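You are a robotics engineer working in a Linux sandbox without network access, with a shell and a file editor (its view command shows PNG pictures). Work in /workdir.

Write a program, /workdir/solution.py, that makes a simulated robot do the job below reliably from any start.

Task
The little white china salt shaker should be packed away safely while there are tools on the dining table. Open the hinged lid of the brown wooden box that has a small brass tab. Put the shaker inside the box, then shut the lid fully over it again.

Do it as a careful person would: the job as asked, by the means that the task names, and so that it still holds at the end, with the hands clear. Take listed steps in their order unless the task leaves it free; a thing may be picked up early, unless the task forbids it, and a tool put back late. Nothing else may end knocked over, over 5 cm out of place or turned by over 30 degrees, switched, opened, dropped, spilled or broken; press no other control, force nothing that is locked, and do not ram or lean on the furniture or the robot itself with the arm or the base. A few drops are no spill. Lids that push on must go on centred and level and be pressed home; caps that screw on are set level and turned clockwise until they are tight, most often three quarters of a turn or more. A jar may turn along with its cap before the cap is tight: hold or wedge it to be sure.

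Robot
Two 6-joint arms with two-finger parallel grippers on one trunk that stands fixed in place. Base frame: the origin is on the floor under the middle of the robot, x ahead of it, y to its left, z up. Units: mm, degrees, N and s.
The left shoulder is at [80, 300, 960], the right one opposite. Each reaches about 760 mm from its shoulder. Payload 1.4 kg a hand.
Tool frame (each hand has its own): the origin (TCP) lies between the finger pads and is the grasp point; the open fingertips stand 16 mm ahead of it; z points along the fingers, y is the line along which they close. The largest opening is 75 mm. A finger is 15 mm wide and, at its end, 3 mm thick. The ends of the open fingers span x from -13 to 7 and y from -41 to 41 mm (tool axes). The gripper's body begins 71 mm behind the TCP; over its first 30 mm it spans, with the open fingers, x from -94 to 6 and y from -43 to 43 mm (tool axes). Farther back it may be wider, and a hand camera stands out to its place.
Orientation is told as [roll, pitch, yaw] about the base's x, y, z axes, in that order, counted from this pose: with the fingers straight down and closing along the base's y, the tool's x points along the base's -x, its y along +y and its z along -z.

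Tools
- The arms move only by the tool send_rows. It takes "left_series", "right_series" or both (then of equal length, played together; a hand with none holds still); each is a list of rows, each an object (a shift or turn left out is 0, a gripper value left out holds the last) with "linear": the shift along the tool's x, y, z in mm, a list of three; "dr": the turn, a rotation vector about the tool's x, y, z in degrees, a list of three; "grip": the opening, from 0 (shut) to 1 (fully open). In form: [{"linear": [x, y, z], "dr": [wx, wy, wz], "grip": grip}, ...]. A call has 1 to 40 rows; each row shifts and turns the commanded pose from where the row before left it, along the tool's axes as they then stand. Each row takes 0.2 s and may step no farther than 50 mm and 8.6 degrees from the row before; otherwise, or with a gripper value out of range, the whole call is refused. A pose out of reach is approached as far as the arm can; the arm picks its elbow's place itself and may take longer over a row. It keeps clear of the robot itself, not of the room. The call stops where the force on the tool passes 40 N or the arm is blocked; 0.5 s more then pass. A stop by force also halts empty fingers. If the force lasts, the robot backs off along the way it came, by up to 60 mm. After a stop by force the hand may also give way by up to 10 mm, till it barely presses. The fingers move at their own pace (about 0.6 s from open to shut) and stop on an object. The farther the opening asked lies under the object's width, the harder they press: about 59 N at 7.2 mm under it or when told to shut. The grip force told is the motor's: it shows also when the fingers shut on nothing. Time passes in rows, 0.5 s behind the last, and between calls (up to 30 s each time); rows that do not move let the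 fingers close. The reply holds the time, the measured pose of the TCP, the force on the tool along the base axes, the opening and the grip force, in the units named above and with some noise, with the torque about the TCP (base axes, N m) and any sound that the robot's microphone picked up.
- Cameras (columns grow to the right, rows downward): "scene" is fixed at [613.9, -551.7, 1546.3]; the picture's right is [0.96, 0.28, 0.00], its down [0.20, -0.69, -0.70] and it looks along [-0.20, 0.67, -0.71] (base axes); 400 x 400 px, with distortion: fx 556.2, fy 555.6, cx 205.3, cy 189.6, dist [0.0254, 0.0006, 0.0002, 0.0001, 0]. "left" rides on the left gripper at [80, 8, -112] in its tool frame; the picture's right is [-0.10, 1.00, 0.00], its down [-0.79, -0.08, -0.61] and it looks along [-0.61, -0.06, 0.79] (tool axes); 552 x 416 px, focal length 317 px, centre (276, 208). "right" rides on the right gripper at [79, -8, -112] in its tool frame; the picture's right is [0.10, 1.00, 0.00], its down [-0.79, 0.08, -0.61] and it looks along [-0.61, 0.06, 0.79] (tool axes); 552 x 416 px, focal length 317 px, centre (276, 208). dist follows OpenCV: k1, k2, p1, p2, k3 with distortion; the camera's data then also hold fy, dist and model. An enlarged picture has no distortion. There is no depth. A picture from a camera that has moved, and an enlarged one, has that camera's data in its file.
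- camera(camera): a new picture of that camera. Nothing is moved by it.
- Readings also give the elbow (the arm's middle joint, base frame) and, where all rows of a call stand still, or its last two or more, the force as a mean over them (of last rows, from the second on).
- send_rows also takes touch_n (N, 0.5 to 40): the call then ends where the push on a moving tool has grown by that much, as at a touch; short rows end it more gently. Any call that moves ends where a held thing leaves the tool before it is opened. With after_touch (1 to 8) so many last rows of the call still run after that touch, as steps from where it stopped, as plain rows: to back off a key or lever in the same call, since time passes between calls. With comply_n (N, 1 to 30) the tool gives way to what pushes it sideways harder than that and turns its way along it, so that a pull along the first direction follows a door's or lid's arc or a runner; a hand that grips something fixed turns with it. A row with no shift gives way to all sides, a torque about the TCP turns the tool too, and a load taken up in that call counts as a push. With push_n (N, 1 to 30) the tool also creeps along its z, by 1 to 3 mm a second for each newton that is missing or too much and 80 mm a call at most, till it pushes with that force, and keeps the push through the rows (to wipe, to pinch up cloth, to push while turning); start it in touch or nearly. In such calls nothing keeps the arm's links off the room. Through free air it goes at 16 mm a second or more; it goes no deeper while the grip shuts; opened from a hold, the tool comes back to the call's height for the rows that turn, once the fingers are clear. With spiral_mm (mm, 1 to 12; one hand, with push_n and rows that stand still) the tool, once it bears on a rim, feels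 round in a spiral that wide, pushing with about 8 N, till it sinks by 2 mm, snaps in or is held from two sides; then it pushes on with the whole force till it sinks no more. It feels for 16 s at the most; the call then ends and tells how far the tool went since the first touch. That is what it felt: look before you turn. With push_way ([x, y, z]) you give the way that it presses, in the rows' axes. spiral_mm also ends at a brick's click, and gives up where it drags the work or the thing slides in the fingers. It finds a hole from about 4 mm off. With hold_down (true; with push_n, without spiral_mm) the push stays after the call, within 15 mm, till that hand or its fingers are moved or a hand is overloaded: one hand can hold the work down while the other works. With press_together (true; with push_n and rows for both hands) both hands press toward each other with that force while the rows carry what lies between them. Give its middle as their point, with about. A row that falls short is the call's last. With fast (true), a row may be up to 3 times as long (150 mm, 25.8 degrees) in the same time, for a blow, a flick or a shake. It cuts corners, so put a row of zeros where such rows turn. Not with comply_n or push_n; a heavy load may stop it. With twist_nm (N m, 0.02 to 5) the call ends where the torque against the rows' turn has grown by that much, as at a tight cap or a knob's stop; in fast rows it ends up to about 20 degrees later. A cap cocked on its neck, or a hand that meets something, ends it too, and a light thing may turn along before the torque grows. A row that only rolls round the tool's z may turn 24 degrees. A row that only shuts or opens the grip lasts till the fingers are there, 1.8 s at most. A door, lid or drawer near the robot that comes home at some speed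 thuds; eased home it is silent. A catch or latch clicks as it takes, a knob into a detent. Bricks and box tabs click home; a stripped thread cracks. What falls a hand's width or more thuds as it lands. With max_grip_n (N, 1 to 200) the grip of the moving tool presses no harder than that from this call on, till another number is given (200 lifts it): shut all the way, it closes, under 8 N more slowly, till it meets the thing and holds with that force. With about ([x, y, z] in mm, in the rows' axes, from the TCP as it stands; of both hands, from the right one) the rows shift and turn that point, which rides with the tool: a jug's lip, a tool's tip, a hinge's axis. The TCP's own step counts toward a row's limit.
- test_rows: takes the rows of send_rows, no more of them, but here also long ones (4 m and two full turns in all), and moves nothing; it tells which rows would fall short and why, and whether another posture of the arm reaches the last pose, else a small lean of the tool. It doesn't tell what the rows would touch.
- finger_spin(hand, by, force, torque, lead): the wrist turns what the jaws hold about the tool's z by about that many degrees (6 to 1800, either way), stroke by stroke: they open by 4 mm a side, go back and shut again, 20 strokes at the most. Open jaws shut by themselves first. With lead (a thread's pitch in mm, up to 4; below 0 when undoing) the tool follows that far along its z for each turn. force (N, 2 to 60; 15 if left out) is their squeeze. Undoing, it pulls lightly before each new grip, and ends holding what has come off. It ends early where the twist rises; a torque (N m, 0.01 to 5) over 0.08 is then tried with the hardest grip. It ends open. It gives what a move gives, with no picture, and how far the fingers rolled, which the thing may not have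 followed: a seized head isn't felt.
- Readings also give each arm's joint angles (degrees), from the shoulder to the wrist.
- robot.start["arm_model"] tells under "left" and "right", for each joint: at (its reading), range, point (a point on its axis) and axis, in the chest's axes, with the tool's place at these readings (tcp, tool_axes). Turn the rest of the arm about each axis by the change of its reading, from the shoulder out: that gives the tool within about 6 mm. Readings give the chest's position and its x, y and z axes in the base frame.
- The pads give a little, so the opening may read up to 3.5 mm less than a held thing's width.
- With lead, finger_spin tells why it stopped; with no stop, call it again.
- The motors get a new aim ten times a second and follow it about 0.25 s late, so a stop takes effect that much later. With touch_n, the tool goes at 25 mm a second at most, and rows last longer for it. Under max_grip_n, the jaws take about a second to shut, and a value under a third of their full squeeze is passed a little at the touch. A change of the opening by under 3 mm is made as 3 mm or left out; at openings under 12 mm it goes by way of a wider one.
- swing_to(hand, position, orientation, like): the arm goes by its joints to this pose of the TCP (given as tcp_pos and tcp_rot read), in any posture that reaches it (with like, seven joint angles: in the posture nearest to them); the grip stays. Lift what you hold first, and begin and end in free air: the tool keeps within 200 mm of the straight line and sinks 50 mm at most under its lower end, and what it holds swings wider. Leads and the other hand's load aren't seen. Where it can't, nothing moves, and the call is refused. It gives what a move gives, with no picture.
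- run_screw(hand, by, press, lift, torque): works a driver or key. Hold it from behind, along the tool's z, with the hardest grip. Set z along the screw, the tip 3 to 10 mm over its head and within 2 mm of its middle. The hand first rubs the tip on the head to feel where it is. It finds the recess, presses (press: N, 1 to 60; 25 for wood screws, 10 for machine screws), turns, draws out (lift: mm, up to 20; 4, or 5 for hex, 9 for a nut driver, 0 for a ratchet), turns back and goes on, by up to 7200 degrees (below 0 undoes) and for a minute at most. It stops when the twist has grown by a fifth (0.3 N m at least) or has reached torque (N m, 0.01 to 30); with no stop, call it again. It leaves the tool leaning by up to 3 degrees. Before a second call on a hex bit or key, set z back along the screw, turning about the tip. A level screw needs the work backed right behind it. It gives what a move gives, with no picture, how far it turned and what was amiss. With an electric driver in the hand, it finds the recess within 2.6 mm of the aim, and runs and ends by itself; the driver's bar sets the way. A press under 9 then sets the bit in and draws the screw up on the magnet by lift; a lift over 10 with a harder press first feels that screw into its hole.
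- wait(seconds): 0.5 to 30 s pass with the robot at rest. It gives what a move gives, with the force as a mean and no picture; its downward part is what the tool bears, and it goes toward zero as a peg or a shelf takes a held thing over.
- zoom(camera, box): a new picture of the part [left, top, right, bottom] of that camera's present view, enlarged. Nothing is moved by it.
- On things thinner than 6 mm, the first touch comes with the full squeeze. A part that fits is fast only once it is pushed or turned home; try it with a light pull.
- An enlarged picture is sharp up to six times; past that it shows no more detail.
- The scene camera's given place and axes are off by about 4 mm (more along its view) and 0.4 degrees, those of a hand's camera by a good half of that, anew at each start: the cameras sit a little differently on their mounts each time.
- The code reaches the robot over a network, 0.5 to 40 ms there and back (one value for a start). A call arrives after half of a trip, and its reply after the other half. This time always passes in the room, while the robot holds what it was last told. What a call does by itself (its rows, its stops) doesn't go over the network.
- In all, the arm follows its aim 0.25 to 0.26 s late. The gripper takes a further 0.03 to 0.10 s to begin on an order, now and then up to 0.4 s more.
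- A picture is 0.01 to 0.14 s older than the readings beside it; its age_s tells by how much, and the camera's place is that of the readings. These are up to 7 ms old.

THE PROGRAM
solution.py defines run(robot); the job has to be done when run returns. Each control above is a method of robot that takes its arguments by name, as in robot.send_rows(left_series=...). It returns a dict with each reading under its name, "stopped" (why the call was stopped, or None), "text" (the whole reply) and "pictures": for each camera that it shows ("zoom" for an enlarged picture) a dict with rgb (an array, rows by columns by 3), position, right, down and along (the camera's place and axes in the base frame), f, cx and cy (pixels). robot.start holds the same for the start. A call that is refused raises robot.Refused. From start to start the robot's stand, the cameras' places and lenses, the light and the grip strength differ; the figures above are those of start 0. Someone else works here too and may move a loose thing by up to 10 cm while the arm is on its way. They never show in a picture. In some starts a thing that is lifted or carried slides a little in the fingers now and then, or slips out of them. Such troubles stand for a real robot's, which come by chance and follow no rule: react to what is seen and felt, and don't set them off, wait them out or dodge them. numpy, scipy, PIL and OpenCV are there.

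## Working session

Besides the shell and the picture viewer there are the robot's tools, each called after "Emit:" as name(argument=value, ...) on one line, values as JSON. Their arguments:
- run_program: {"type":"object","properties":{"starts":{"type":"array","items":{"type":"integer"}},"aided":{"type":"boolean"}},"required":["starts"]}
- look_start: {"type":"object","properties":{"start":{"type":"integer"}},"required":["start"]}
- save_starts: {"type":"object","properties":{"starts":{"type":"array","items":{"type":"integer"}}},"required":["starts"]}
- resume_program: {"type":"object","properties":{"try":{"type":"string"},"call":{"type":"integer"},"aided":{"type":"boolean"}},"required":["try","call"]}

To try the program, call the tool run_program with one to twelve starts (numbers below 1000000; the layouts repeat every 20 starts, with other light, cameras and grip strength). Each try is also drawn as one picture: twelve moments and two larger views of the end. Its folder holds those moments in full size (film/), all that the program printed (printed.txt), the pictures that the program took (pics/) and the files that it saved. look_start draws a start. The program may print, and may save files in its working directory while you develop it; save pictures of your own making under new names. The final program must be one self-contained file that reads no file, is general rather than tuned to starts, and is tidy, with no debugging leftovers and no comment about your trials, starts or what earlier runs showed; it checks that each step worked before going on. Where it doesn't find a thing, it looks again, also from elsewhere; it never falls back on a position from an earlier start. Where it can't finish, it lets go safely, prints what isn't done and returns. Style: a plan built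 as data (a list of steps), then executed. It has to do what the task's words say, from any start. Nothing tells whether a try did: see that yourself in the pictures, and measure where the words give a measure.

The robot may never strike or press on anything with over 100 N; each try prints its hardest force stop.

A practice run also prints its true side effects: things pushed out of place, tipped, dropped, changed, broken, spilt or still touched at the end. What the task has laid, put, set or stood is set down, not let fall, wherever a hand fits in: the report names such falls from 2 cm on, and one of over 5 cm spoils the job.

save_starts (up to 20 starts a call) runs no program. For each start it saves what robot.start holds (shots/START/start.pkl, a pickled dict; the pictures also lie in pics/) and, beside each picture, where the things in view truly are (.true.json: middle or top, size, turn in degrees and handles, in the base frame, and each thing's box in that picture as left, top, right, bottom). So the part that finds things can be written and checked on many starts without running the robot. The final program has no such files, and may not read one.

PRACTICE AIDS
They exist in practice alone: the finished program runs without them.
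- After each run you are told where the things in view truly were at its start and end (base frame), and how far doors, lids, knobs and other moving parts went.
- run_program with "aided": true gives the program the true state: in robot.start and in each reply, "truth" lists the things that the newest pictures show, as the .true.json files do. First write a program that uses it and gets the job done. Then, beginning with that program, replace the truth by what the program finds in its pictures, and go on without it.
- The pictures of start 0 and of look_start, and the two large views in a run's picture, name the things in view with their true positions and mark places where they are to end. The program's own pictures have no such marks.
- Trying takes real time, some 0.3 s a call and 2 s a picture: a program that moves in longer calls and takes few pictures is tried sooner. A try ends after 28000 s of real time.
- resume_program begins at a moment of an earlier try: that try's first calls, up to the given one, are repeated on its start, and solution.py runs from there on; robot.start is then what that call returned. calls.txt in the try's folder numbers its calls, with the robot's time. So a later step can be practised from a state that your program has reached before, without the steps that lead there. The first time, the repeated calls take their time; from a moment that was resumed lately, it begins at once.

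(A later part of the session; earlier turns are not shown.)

View /workdir/runs/030_start31/film.png

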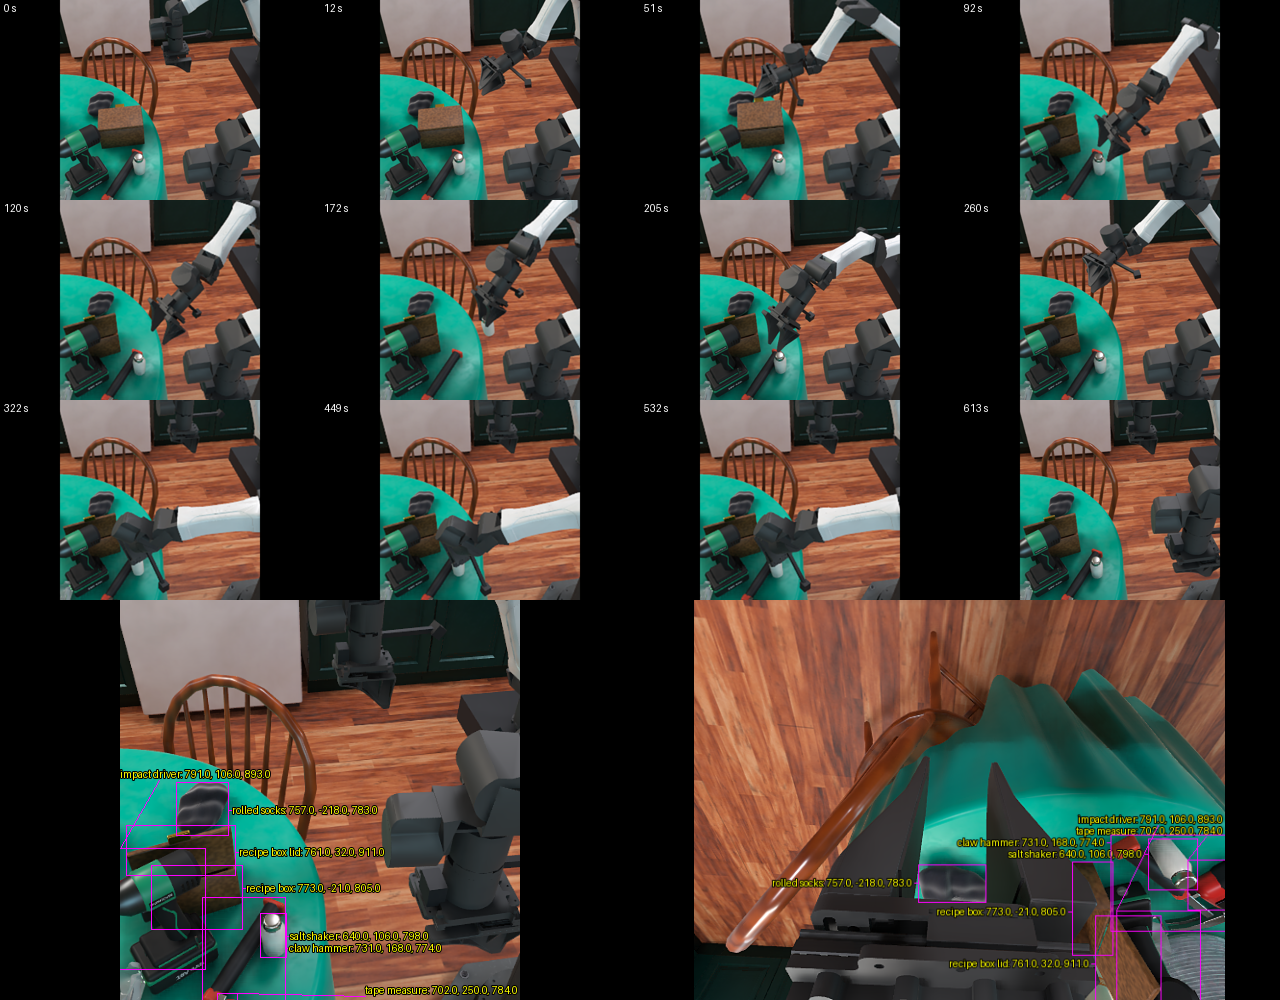

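```bash
cd /workdir; wc -l parts/*.py; cat parts/70_job.py
```

```text
  126 parts/10_geometry.py
  181 parts/20_shapes.py
  179 parts/30_vision.py
  121 parts/40_belief.py
  115 parts/45_search.py
  131 parts/50_arm.py
  152 parts/60_planning.py
  447 parts/70_job.py
   49 parts/80_plan.py
 1501 total
# ---------------------------------------------------------------- the job

TAB_OPENING = 30.0
TAB_CAGE = 12.0
LID_ANGLES = [0, 20, 40, 60, 80, 98]
GENTLE_SQUEEZE = 8.0
HOVER_PACE = 10.0
CROSSING_HEIGHT = 102.0
PASSING_HEADING = 5.0
BOX_FRONT = np.array([-5, -100, 0])
CAP = pose(place=[0, 0, 68])
CAP_WIDTHS = 28.3, 31.5
STANDING_DOUBT = [6, 6, 0.3, 0.2, 0.2, 0.1]
LYING_DOUBT = [6, 6, 1, 1.5, 1.5, 12]

# Where a hand looks from: (heading, tilt, roll) and place, in the base frame for the room, else in the box's frame.
ROOM_LOOKOUTS = [((25, 20, 0), [400, -170, 1040]), ((0, 25, 0), [400, -230, 1060]), ((45, 25, 0), [420, -60, 1060])]
SHUT_LOOKOUTS = [((25, 75, 90), [-170, -30, 200]), ((22, 82, 90), [-105, -70, 160])]
OPEN_LOOKOUTS = [((22, 38, 0), [-120, -40, 165]), ((35, 45, 0), [-150, 50, 160]), ((5, 35, 0), [-140, -60, 190])]
INSIDE_LOOKOUTS = [((25, 35, 90), [-60, -10, 200]), ((25, 30, 90), [-20, -15, 215])]
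LEFT_LOOKOUTS = [((-35, 35, 0), [-160, 220, 210]), ((-25, 35, 0), [-150, 170, 190])]


class Trouble(Exception):
    """A step didn't go as it should."""


def expect(condition, trouble):
    if not condition:
        raise Trouble(trouble)


class Job:
    def __init__(self, robot):
        self.robot, self.belief, self.cloth = robot, Belief(), Cloth()
        self.arms = {side: Arm(robot, side, self.belief) for side in ("left", "right")}
        self.arm = None
        self.box = "lost"  # or "sighted" from afar, or "placed" by a hand's camera
        self.shaker = "lost"  # or "standing", "lying", "held", "inside"
        self.held = None  # the held shaker's frame in the tool's frame
        self.stands = []  # the places on the table where the shaker was seen standing

    # ---- seeing

    def scene(self, point=None, size=240.0):
        """A picture from the scene camera, enlarged round a point if one is given."""
        view = View(self.robot.camera(camera="scene")["pictures"]["scene"])
        if point is None:
            return view
        local = apply(inv(view.camera(self.belief)), point)
        half = size / 2 * view.f / local[2]
        middle = np.clip(view.pixels(local), half, np.array(view.free.shape[::-1]) - half)
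        box = [int(value) for value in (*(middle - half), *(middle + half))]
        return View(self.robot.zoom(camera="scene", box=box)["pictures"]["zoom"])

    def adopt_best(self, fits, enough):
        """Adopts the best of these (belief, share of the outline found) if that share is enough."""
        fits = [fit for fit in fits if fit[1] > enough]
        if fits:
            self.belief.adopt(max(fits, key=lambda fit: fit[1])[0])
        return bool(fits)

    def see_box(self, view):
        """Refines the box and its lid where they are expected."""
        wider = self.belief.copy()
        wider.loosen("box", [5, 5, 3])
        wider.loosen("lid", [6])
        return (self.adopt_best([self.belief.fit_box(view)], 0.6) or self.adopt_best([wider.fit_box(view)], 0.68))

    def see_lid(self, view):
        """Looks for the lid at any angle on the box where it is expected."""
        guesses = [self.belief.copy() for _ in LID_ANGLES]
        for guess, angle in zip(guesses, LID_ANGLES):
            guess.reset("lid", angle, [7 if angle else 1])
        return self.adopt_best([guess.fit_box(view) for guess in guesses], 0.65)

    def search_box(self, view):
        """Looks for the box anywhere in the view, however its lid stands."""
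        for x, y, yaw in box_candidates(view, self.belief):
            fits, ways = [], grid([0, 180], LID_ANGLES[::5])
            if self.box != "lost":
                ways = grid([180 * round((self.belief["box"][2] - yaw) / 180)], LID_ANGLES)
            for turn, angle in ways:
                guess = self.belief.copy()
                guess.reset("box", [x, y, yaw + turn], [9, 9, 6])
                guess.reset("lid", angle, [7 if angle else 0.5])
                guess.pin("box", view.camera)
                fits.append(guess.fit_box(view))
            if self.adopt_best(fits, 0.65):
                return True
        return False

    def see_shaker(self, view):
        """Refines the shaker where it is expected."""
        return self.adopt_best([self.belief.fit_shaker(view)], 0.6)

    def search_shaker(self, view, enlarge=False):
        """Looks for the shaker anywhere in the view, standing or lying, and notes where it is."""
        near, fits = self.belief.shaker()[:3, 3] if self.stands else None, []
        for lying in (False, True):
            for frame in shaker_candidates(view, self.belief, near, lying):
                guess = self.belief.copy()
                guess.put_shaker(frame, LYING_DOUBT if lying else STANDING_DOUBT)
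                guess.pin("shaker", view.camera)
                fits.append(guess.fit_shaker(self.scene(apply(frame, 38 * UP)) if enlarge else view))
                if fits[-1][1] > 0.75:
                    break
            if any(share > 0.75 for _, share in fits):
                break
        if not self.adopt_best(fits, 0.65):
            return False
        self.shaker = "standing" if self.belief.shaker()[2, 2] > 0.9 else "lying"
        if self.shaker == "standing":
            self.stands.append(self.belief["shaker"][:2])
        return True

    def see_held(self, view):
        """Refines how the shaker hangs in the fingers, and rules it out of the view."""
        to_camera, box = inv(self.arm.mount), inv(self.arm.camera()) @ self.belief.box()

        def held(fix):
            return self.held @ CAP @ nudge(fix) @ inv(CAP)

        fix, _, share = fit_outline(view, lambda fix: shaker_outline(to_camera @ held(fix), box, self.belief.lid),
                                    np.zeros(6), np.diag([2, 0.7, 3, 1, 5, 0.1]) ** 2)
        if share > 0.6:
            self.held = held(fix)
        view.hide(apply(to_camera @ self.held, SHAKER_HULL))

    def feel_held(self):
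        """Makes sure that the shaker is still between the fingers."""
        arm = self.arm
        for _ in range(4):
            if arm.opening > 20 and arm.squeeze < GENTLE_SQUEEZE / 2:
                arm.rest(1.0)
        if arm.opening < 23:
            below = apply(arm.tool(), [0, 0, 0]) * [1, 1, 0] + self.belief.table * UP
            self.belief.put_shaker(pose(place=below), STANDING_DOUBT)
            self.shaker = "lost"
            arm.move(shifted(arm.tool(), max(10, self.belief.table + 150 - arm.tool()[2, 3]) * UP), pace=15)
            arm.grip(SHAKER_APPROACH)
            raise Trouble("the shaker slipped out of the fingers")

    def look(self):
        """A picture from the hand, by which what it holds is refined."""
        view = self.arm.look()
        if self.shaker == "held":
            self.see_held(view)
        return view

    def glance(self):
        """A picture from the hand, by which the box is refined too if it shows."""
        view = self.look()
        if self.see_box(view):
            self.cloth.note(view, self.belief)
        return view

    def watch_box(self):
        """Refines the box by a picture from the hand, and makes sure that it and its lid are where they should be."""
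        if not (self.see_box(self.look()) or self.see_box(self.scene())):
            self.box = "sighted"
            raise Trouble("the box or its lid isn't where it should be")

    # ---- moving

    def go(self, *goals, **how):
        free = self.arm.move(*goals, **how)
        if self.shaker == "held":
            self.feel_held()
        expect(free, "the hand was stopped on its way")

    def moving_points(self, opening=None):
        """Points on the hand and on what it holds, in the tool's frame."""
        cloud = hand_cloud(max(opening or 0, self.arm.opening))
        return np.vstack([cloud, apply(self.held, SHAKER_HULL)]) if self.shaker == "held" else cloud

    def travel(self, goal, opening=None, room=22, **how):
        """Goes through the air to a pose, round the box and the shaker."""
        others = [(self.belief.box(), CLUTTER)]
        if self.stands and self.shaker != "held":
            others.append((self.belief.shaker(), [SHAKER_HULL.min(0), SHAKER_HULL.max(0)]))
        search = self.arm, goal, air_vias(self.arm.tool(), goal), self.moving_points(opening)
        route = find_route(*search, room, others) or find_route(*search, room / 3, others)
        expect(route, "no free way for the hand")
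        self.go(*route, opening=opening, **how)

    def lookouts(self, places, opening=None):
        """Goes to each of these places round the box in turn, as far as they are in reach, and yields there."""
        for turn, place in places:
            goal = self.belief.box() @ pose(aimed(*turn), place)
            if spare_reach(self.arm, goal) > -3:
                self.travel(goal, opening)
                yield

    def use(self, side):
        """Parks the other hand; raises this one and finds its camera's place, if that is still to do."""
        if self.arm is self.arms[side]:
            return
        if self.arm:
            self.withdraw()
        arm = self.arm = self.arms[side]
        if arm.mount is arm.told_mount:
            self.go(arm.parking, opening=TAB_OPENING)
            for opening in (45, 20):
                if not arm.calibrate():
                    arm.grip(opening)
                else:
                    break

    def withdraw(self):
        self.travel(self.arm.parking)

    # ---- finding

    def find_box(self):
        def views():
            yield self.scene()
            for turn, place in ROOM_LOOKOUTS:
                self.go(pose(aimed(*turn), place))
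                yield self.look()
                yield self.scene()

        expect(any(self.search_box(view) for view in views()), "the box isn't in sight")
        self.box = "sighted"
        if self.shaker == "lost":
            self.search_shaker(self.scene(), enlarge=True)

    def survey(self):
        """Looks at the whole box from the hand and finds it and its lid's angle afresh."""
        for _ in self.lookouts(SHUT_LOOKOUTS[:1] * int(self.belief.lid < 45) + OPEN_LOOKOUTS):
            view = self.look()
            if not (self.box == "placed" and self.see_lid(view)):
                if not self.search_box(view):
                    continue
                self.box = "placed"
                self.see_box(self.scene())
            self.cloth.note(view, self.belief)
            return
        self.box = "lost"
        raise Trouble("the box isn't where it was")

    def shaker_is_inside(self):
        if any(white_in_box(self.glance(), self.belief) for _ in self.lookouts(INSIDE_LOOKOUTS)):
            self.shaker = "inside"
        return self.shaker == "inside"

    def find_shaker(self):
        if self.belief.lid > 60 and self.shaker_is_inside() or self.search_shaker(self.scene(), enlarge=True):
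            return
        expect(any(self.search_shaker(self.glance()) or self.search_shaker(self.scene(), enlarge=True)
                   for _ in self.lookouts(OPEN_LOOKOUTS, FULL_OPENING)), "the shaker isn't in sight")

    # ---- the lid

    def take_tab(self):
        """Closes the fingers loosely round the tab; returns how they slant to the lid."""
        arm, belief = self.arm, self.belief
        for _ in self.lookouts(SHUT_LOOKOUTS[1:] * int(belief.lid < 45), TAB_OPENING):
            self.watch_box()
        headings = choose_tab_headings(arm)
        self.travel(tab_clear_pose(belief, belief.lid, headings), TAB_OPENING, within=3)
        for share in (0.5, 0):
            self.watch_box()
            self.go(tab_clear_pose(belief, belief.lid, headings, share), pace=6, within=2)
        self.watch_box()
        self.go(tab_pose(belief, belief.lid, headings), pace=4, within=2)
        arm.grip(TAB_CAGE)
        return headings

    def swing_lid(self, stops):
        """Leads the lid by its tab through these angles, following it with the camera, and lets go of it."""
        arm, belief = self.arm, self.belief
        headings = self.take_tab()
        angle, way = belief.lid, np.sign(stops[-1] - belief.lid)
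        try:
            for stop in [stop for stop in stops if way * (stop - angle) > 3]:
                arc = [tab_pose(belief, step, headings) for step in np.linspace(angle, stop, 4)[1:]]
                self.go(*arc, **({"pace": 1.2} if stop < 0 else {"pace": 12, "within": 4}))
                angle = np.clip(stop, 0, LID_OPEN)
                belief.reset("lid", angle, [2])
                belief.loosen("box", [0.7, 0.7, 0.5])
                self.watch_box()
        except Trouble:
            self.box = "sighted"
            raise
        finally:
            arm.grip(TAB_OPENING)
            arm.move(tab_pose(belief, angle, headings), tab_clear_pose(belief, angle, headings), pace=8)
            belief.loosen("lid", [2])

    def open_lid(self):
        self.swing_lid([7, 20, 35, 50, 65, 80, 92, LID_OPEN + 1])

    def shut_lid(self):
        self.swing_lid([90, 77, 62, 47, 32, 18, 8, -3])

    def lid_is_open(self):
        self.survey()
        return self.belief.lid > 93

    def lid_is_shut(self):
        self.survey()
        return self.belief.lid < 1.5

    # ---- the shaker

    def grasp_for_box(self):
        arm = self.arms["right"]
        return choose_grasp(arm, lambda tilt: 2 * choose_set_down(arm, inv(cap_pose(np.eye(4), 0, tilt)))[1])

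    def close_in(self, grasp):
        """Brings the open fingers round the standing shaker's cap, looking at it on the way."""
        belief, planned = self.belief, self.belief["shaker"][:2]

        def short_of_cap(back):
            return cap_pose(belief.shaker(), *grasp) @ pose(place=[0, 0, -back])

        self.travel(short_of_cap(105), SHAKER_APPROACH)
        for back in (65, 35, 12, 0, 0):
            view, retreat = self.glance(), short_of_cap(max(back, 70))
            belief.loosen("shaker", [1.5, 1.5, 0, 0, 0, 0])
            if not (back < 65 and self.see_shaker(view) or self.search_shaker(view) or self.see_shaker(view)):
                self.shaker = "lost"
            if self.shaker != "standing" or np.linalg.norm(belief["shaker"][:2] - planned) > 20:
                self.go(retreat, pace=15)
                raise Trouble("the shaker isn't where it was")
            self.go(short_of_cap(back), pace=10 if back else 4, within=3 if back else 1.8)

    def held_attitude(self):
        """The heading and tilt of the fingers in the held shaker's frame."""
        x, y, z = inv(self.held)[:3, 2]
        return np.degrees([np.arctan2(y, x), np.arccos(-z)])

    def cap_is_gripped(self):
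        """Whether the pads lie on the cap's side, not on its upper rim or on the shoulder below it."""
        seated = inv(self.held)[2, 3] < seat_height(self.held_attitude()[1]) + 3
        return seated and CAP_WIDTHS[0] < self.arm.opening < CAP_WIDTHS[1]

    def check_hold(self):
        """Stands the shaker down to take it anew if it has slid in the fingers."""
        self.glance()
        if not self.cap_is_gripped():
            self.stand_on_table(self.stands[-1])
            raise Trouble("the shaker slid in the fingers")

    def lift_shaker(self, grasp):
        """Takes the standing shaker gently by its cap and lifts it just off the table."""
        arm, belief = self.arm, self.belief
        expect(grasp, "the shaker is out of reach")
        self.close_in(grasp)
        arm.grip(0, GENTLE_SQUEEZE)
        self.stands.append(belief["shaker"][:2])
        self.held = inv(arm.tool()) @ pose(rot([0, 0, grasp[0]]), belief.shaker()[:3, 3])
        self.shaker = "held"
        self.feel_held()
        self.glance()
        if not self.cap_is_gripped():
            self.shaker = "standing"
            arm.grip(SHAKER_APPROACH)
            self.go(arm.tool() @ pose(place=[0, 0, -50]), pace=10)
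            raise Trouble("the fingers didn't meet the cap squarely")
        self.go(shifted(arm.tool(), SHAKER_HOVER * UP), pace=4, within=3)
        self.check_hold()

    def over(self, spot, height):
        """The tool with the held shaker so high over a spot."""
        return shifted(spot @ inv(self.held), height * UP)

    def hover_to(self, spot):
        """Carries the shaker close over the table to a spot, where the way is bare; tells whether it did."""
        arm, goal = self.arm, self.over(spot, SHAKER_HOVER)
        route = spare_reach(arm, goal) > 0 and find_route(arm, goal, corner_vias(self.belief, goal), self.moving_points(), 6)
        if not (route and self.cloth.is_bare_along([(tool @ self.held)[:3, 3] for tool in [arm.tool(), *route]])):
            return False
        self.go(*route, pace=HOVER_PACE, within=3)
        self.stands.append(spot[:2, 3])
        return True

    def lift_over(self, spot, height):
        """Lifts the shaker straight up to a height over a spot and carries it there."""
        goal = self.over(spot, height)
        self.travel(shifted(self.arm.tool(), max(goal[2, 3] - self.arm.tool()[2, 3], 1) * UP), room=6, pace=8)
        self.glance()
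        self.travel(self.over(spot, height), room=12, pace=12, within=3)

    def set_down(self, spot, heights, look):
        """Lowers the shaker through these heights onto a spot (its frame for a belief) and lets go."""
        arm, belief = self.arm, self.belief
        for height in heights:
            look()
            self.go(self.over(spot(belief), height), pace=8, within=2.2)
        look()
        self.go(self.over(spot(belief), -2), pace=3)
        arm.grip(SHAKER_RELEASE)
        belief.put_shaker(spot(belief), STANDING_DOUBT)
        self.shaker = "lost"
        self.go(shifted(arm.tool(), 50 * UP), pace=8)

    def stand_on_table(self, place):
        askew, tilt = self.held_attitude()
        heading = choose_heading(self.arm, pose(place=[*place, self.belief.table]), tilt)[1]
        expect(heading is not None, "no room to stand the shaker on the table")

        def spot(belief):
            return pose(rot([0, 0, heading - askew]), [*place, belief.table])

        if not self.hover_to(spot(self.belief)):
            self.lift_over(spot(self.belief), SHAKER_LIFT)
        self.set_down(spot, [8], self.glance)

    def bring_shaker(self):
        """Stands the shaker back where it was first seen."""
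        for _ in self.lookouts(LEFT_LOOKOUTS, SHAKER_APPROACH):
            self.glance()
        place = pose(place=[*self.stands[0], self.belief.table])
        self.lift_shaker(choose_grasp(self.arm, lambda tilt: choose_heading(self.arm, place, tilt)[0]))
        self.stand_on_table(self.stands[0])

    def shaker_is_standing(self):
        any(self.search_shaker(self.glance()) for _ in self.lookouts(LEFT_LOOKOUTS[::-1]))
        return self.shaker == "standing"

    def pick_shaker(self):
        expect(self.shaker == "standing", "the shaker lies on its side")
        self.lift_shaker(self.grasp_for_box())

    def shaker_is_held(self):
        return self.shaker == "held" and self.arm.squeeze > GENTLE_SQUEEZE / 2

    def carry_shaker(self):
        """Takes the shaker round the open lid at a height from which a slip does it no harm."""
        if self.hover_to(self.belief.box() @ pose(rot([0, 0, PASSING_HEADING - self.held_attitude()[0]]), BOX_FRONT)):
            self.check_hold()

    def put_shaker(self):
        spot, _ = choose_set_down(self.arm, self.held)
        if spot is None:
            self.stand_on_table(self.stands[-1])
            raise Trouble("the shaker hung askew in the fingers")
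        self.lift_over(self.belief.box() @ spot, CROSSING_HEIGHT)
        self.set_down(lambda belief: belief.box() @ spot, (60, 25, 8), self.watch_box)

    def let_go(self):
        """Stands down what is held and parks the hand."""
        if self.shaker == "held":
            self.stand_on_table(self.stands[-1])
        self.withdraw()
```

```bash
cd /workdir; cat parts/80_plan.py parts/60_planning.py
```

```text
# ---------------------------------------------------------------- the plan

Step = collections.namedtuple("Step", "name hand needed action check")

PLAN = [
    Step("find the box", "right", lambda job: job.box == "lost",
         Job.find_box, None),
    Step("look at the box from close by", "right", lambda job: job.box == "sighted",
         Job.survey, None),
    Step("find the shaker", "right", lambda job: job.shaker == "lost",
         Job.find_shaker, None),
    Step("open the lid", "right", lambda job: job.shaker in ("standing", "lying") and job.belief.lid < 93,
         Job.open_lid, Job.lid_is_open),
    Step("bring the shaker within reach", "left", lambda job: job.shaker == "standing" and not job.grasp_for_box(),
         Job.bring_shaker, Job.shaker_is_standing),
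    Step("pick up the shaker", "right", lambda job: job.shaker in ("standing", "lying"),
         Job.pick_shaker, Job.shaker_is_held),
    Step("carry the shaker to the box's front", "right", lambda job: job.shaker == "held",
         Job.carry_shaker, Job.shaker_is_held),
    Step("stand the shaker in the box", "right", lambda job: job.shaker == "held",
         Job.put_shaker, Job.shaker_is_inside),
    Step("shut the lid", "right", lambda job: job.belief.lid >= 1.5,
         Job.shut_lid, Job.lid_is_shut),
    Step("withdraw the hand", "right", lambda job: True,
         Job.withdraw, None),
]
TRIES = 6


def run(robot):
    """Goes through the plan, doing the steps that are still needed, and begins it anew after a trouble."""
    job, failures = Job(robot), collections.Counter()
    while True:
        try:
            for at, step in enumerate(PLAN):
                if step.needed(job):
                    job.use(step.hand)
                    step.action(job)
                    expect(step.check is None or step.check(job), "its check failed")
            print("Done: the shaker is in the box and the lid is shut.")
            return
        except (Trouble, robot.Refused) as trouble:
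            print(f"{step.name}: {trouble}")
            failures[at] += 1
            if failures[at] == TRIES:
                break
    with contextlib.suppress(Trouble, robot.Refused):
        job.let_go()
    print("Not done:", ", ".join(step.name for step in PLAN[at:]))
# ---------------------------------------------------------------- planning

REACH_MARGIN = np.array([3, 3, 8, 2, 3, 3])
CLUTTER = np.array([[-2000, -2000, -1000], [2000, 2000, 40]])  # where other things may lie, in the box's frame
TAB_GAP = 4.5
SHAKER_APPROACH = 60.0
SHAKER_RELEASE = 36.0
SHAKER_LIFT = 45.0
SHAKER_HOVER = 13.0


def block_distance(points, blocks):
    """Least signed distance from any of the points to any of the blocks."""
    blocks = np.array(blocks)
    beyond = np.maximum(blocks[:, :1] - points, points - blocks[:, 1:])
    return (np.linalg.norm(np.maximum(beyond, 0), axis=2) + np.minimum(beyond.max(2), 0)).min()


def box_distance(points, angle):
    """Least distance to the box and its lid, for points in the box's frame."""
    return min(block_distance(points, WALLS), block_distance(apply(inv(lid_frame(angle)), points), [LID, TAB]))


def spare_reach(arm, goal, near=None):
    """Degrees by which the joints stay inside their safe range at this pose; below 0 it is out of reach."""
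    angles, miss = arm.angles_for(goal, near)
    spare = np.minimum(angles - arm.chain.limits[:, 0], arm.chain.limits[:, 1] - angles) - REACH_MARGIN
    return spare.min() - miss


def find_route(arm, goal, vias, cloud, room, others=()):
    """The shortest way through some of the via poses that keeps a cloud on the hand clear of the box and of others."""
    start, to_box = arm.tool(), inv(arm.belief.box())

    def clearance(frame):
        gaps = [block_distance(apply(inv(other) @ frame, cloud), [block]) for other, block in others]
        return np.array([box_distance(apply(to_box @ frame, cloud), arm.belief.lid), *gaps])

    ends = [(frame, clearance(frame) - 2) for frame in (start, goal)]

    def is_free(frame):
        needs = [gaps + 0.15 * np.linalg.norm(frame[:3, 3] - end[:3, 3]) for end, gaps in ends]
        return (clearance(frame) >= np.minimum(room, np.minimum(*needs))).all()

    def leg_works(a, b):
        count = steps_between(a, b, 12)
        shares = list(np.arange(1, count + 1) / count)
        return (all(is_free(between(a, b, share)) for share in shares[count // 2::-3] + shares)
                and all(arm.angles_for(between(a, b, share))[1] < 3 for share in shares[::-4]))

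    nodes = [start, goal, *filter(is_free, vias)]
    places = np.array([node[:3, 3] for node in nodes])
    apart = np.linalg.norm(places[:, None] - places, axis=2) + 1
    queue, unreached = [(0, 0, [0])], set(range(len(nodes)))
    while queue and queue[0][0] < 2 * apart[0, 1] + 250:
        _, length, route = heapq.heappop(queue)
        here = route[-1]
        if here in unreached and (here == 0 or leg_works(nodes[route[-2]], nodes[here])):
            if here == 1:
                return [nodes[k] for k in route[1:]]
            unreached.remove(here)
            for k in unreached:
                heapq.heappush(queue, (length + apart[here, k] + apart[k, 1], length + apart[here, k], route + [k]))
    return None


def air_vias(start, goal):
    """Poses behind and above the straight way between two."""
    return [shifted(between(start, goal, share), [-back, 0, up])
            for share, back, up in grid(np.linspace(0, 1, 6), [0, 25, 50, 75, 110, 160], [0, 45, 100, 160])]


def corner_vias(belief, goal):
    """Poses at a goal's height and attitude that lie closely round the box's corners."""
    height, gaps = (inv(belief.box()) @ goal)[2, 3], [0, 10, 21, 28, 33, 45, 65]
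    places = [[x * (BODY[1, 0] + beside), y * (BODY[1, 1] + before), height]
              for x, y, beside, before in grid([-1, 1], [-1, 1], gaps, gaps) if min(beside, before) < 40]
    return [pose(goal[:3, :3], place) for place in apply(belief.box(), places)]


def tab_pose(belief, angle, headings, out=0.0, back=0.0):
    """The tool with the tab between its fingertips, or so far out from the lid and back along the fingers."""
    heading = np.interp(angle, [0, LID_OPEN], headings)
    corner = apply(pose(aimed(heading, 90, 90)), [7, 0, 15])
    place = [-3, LID[0, 1] - TAB_GAP - corner[1] - out, TAB[:, 2].mean()]
    return belief.box() @ lid_frame(angle) @ pose(aimed(heading, 88, 90), place) @ pose(place=[0, 0, -back])


def tab_clear_pose(belief, angle, headings, share=1.0):
    """The tool just off the tab: beside it while the lid is low, behind it while the lid is high."""
    out, back = (np.interp(angle, [20, 70], ends) for ends in ([26, 6], [0, 50]))
    return tab_pose(belief, angle, headings, share * out, share * back)


def choose_tab_headings(arm):
    """How the fingers slant to the lid's front when it is shut and when it is open."""
    def merit(angle, heading):
        poses = tab_pose(arm.belief, angle, [heading] * 2), tab_clear_pose(arm.belief, angle, [heading] * 2)
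        return min(6, *(spare_reach(arm, goal) for goal in poses)) - 0.2 * abs(heading - 20)

    return [max(range(5, 41, 3), key=lambda heading: merit(angle, heading)) for angle in (0, LID_OPEN)]


def seat_height(tilt):
    """How high over the shaker's foot the TCP is when fingers of this tilt hold the cap right above the shoulder."""
    return 82.0 - 0.21 * tilt


def cap_pose(shaker, heading, tilt):
    """The tool with a standing shaker's cap between its fingers; in closing they ride up the shoulder to their seat."""
    return pose(aimed(heading, tilt), shaker[:3, 3] + rot([0, 0, heading]) @ [-2.5, 0, seat_height(tilt) - 1.5])


def choose_set_down(arm, held):
    """Where to stand the shaker in the box: its frame in the box's frame, and the room left round hand and shaker."""
    cloud = np.vstack([apply(inv(held), hand_cloud(SHAKER_RELEASE)), SHAKER_HULL[SHAKER_HULL[:, 2] > 30]])
    pointing = inv(held)[:3, 2]
    level = rot([0, 0, -np.degrees(np.arctan2(pointing[1], pointing[0]))])
    options = []
    for heading, x, y in grid(np.arange(-10, 41, 5), np.arange(-30, 46, 10), np.arange(-8, 17, 4)):
        spot = pose(rot([0, 0, heading]) @ level, [x, y, HOLLOW[0, 2]])
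        options.append((box_distance(apply(spot, cloud), arm.belief.lid), spot))
    for room, spot in sorted(options, key=lambda option: -option[0]):
        goal = arm.belief.box() @ spot @ inv(held)
        if room > 2 and spare_reach(arm, goal) > 0 and spare_reach(arm, shifted(goal, 100 * UP)) > -6:
            return spot, room
    return None, 0.0


def choose_heading(arm, shaker, tilt):
    """The merit (0 if there is none) of the best heading for fingers of this tilt on a standing shaker, and that heading."""
    belief, cloud, best = arm.belief, hand_cloud(SHAKER_APPROACH), (0, None)
    for heading in range(-60, 61, 5):
        goal = cap_pose(shaker, heading, tilt)
        room = min(box_distance(apply(inv(belief.box()) @ goal @ pose(place=[0, 0, -back]), cloud), belief.lid)
                   for back in (0, 30, 60))
        if room > 4:
            spare = min(spare_reach(arm, goal), 4 + spare_reach(arm, shifted(goal, SHAKER_LIFT * UP)))
            merit = (spare > 0) * (20 + min(room, 20) + 0.5 * min(spare, 15))
            best = max(best, (merit, heading), key=lambda option: option[0])
    return best


def choose_grasp(arm, merit_later):
    """Heading and tilt for taking the cap, given the merit of each tilt for setting the shaker down afterwards."""
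    best = (0, None)
    for tilt in range(45, 71, 5):
        merit, heading = choose_heading(arm, arm.belief.shaker(), tilt)
        later = merit and merit_later(tilt)
        if later:
            best = max(best, (merit + later + 0.4 * (90 - tilt), (heading, tilt)), key=lambda option: option[0])
    return best[1]
```

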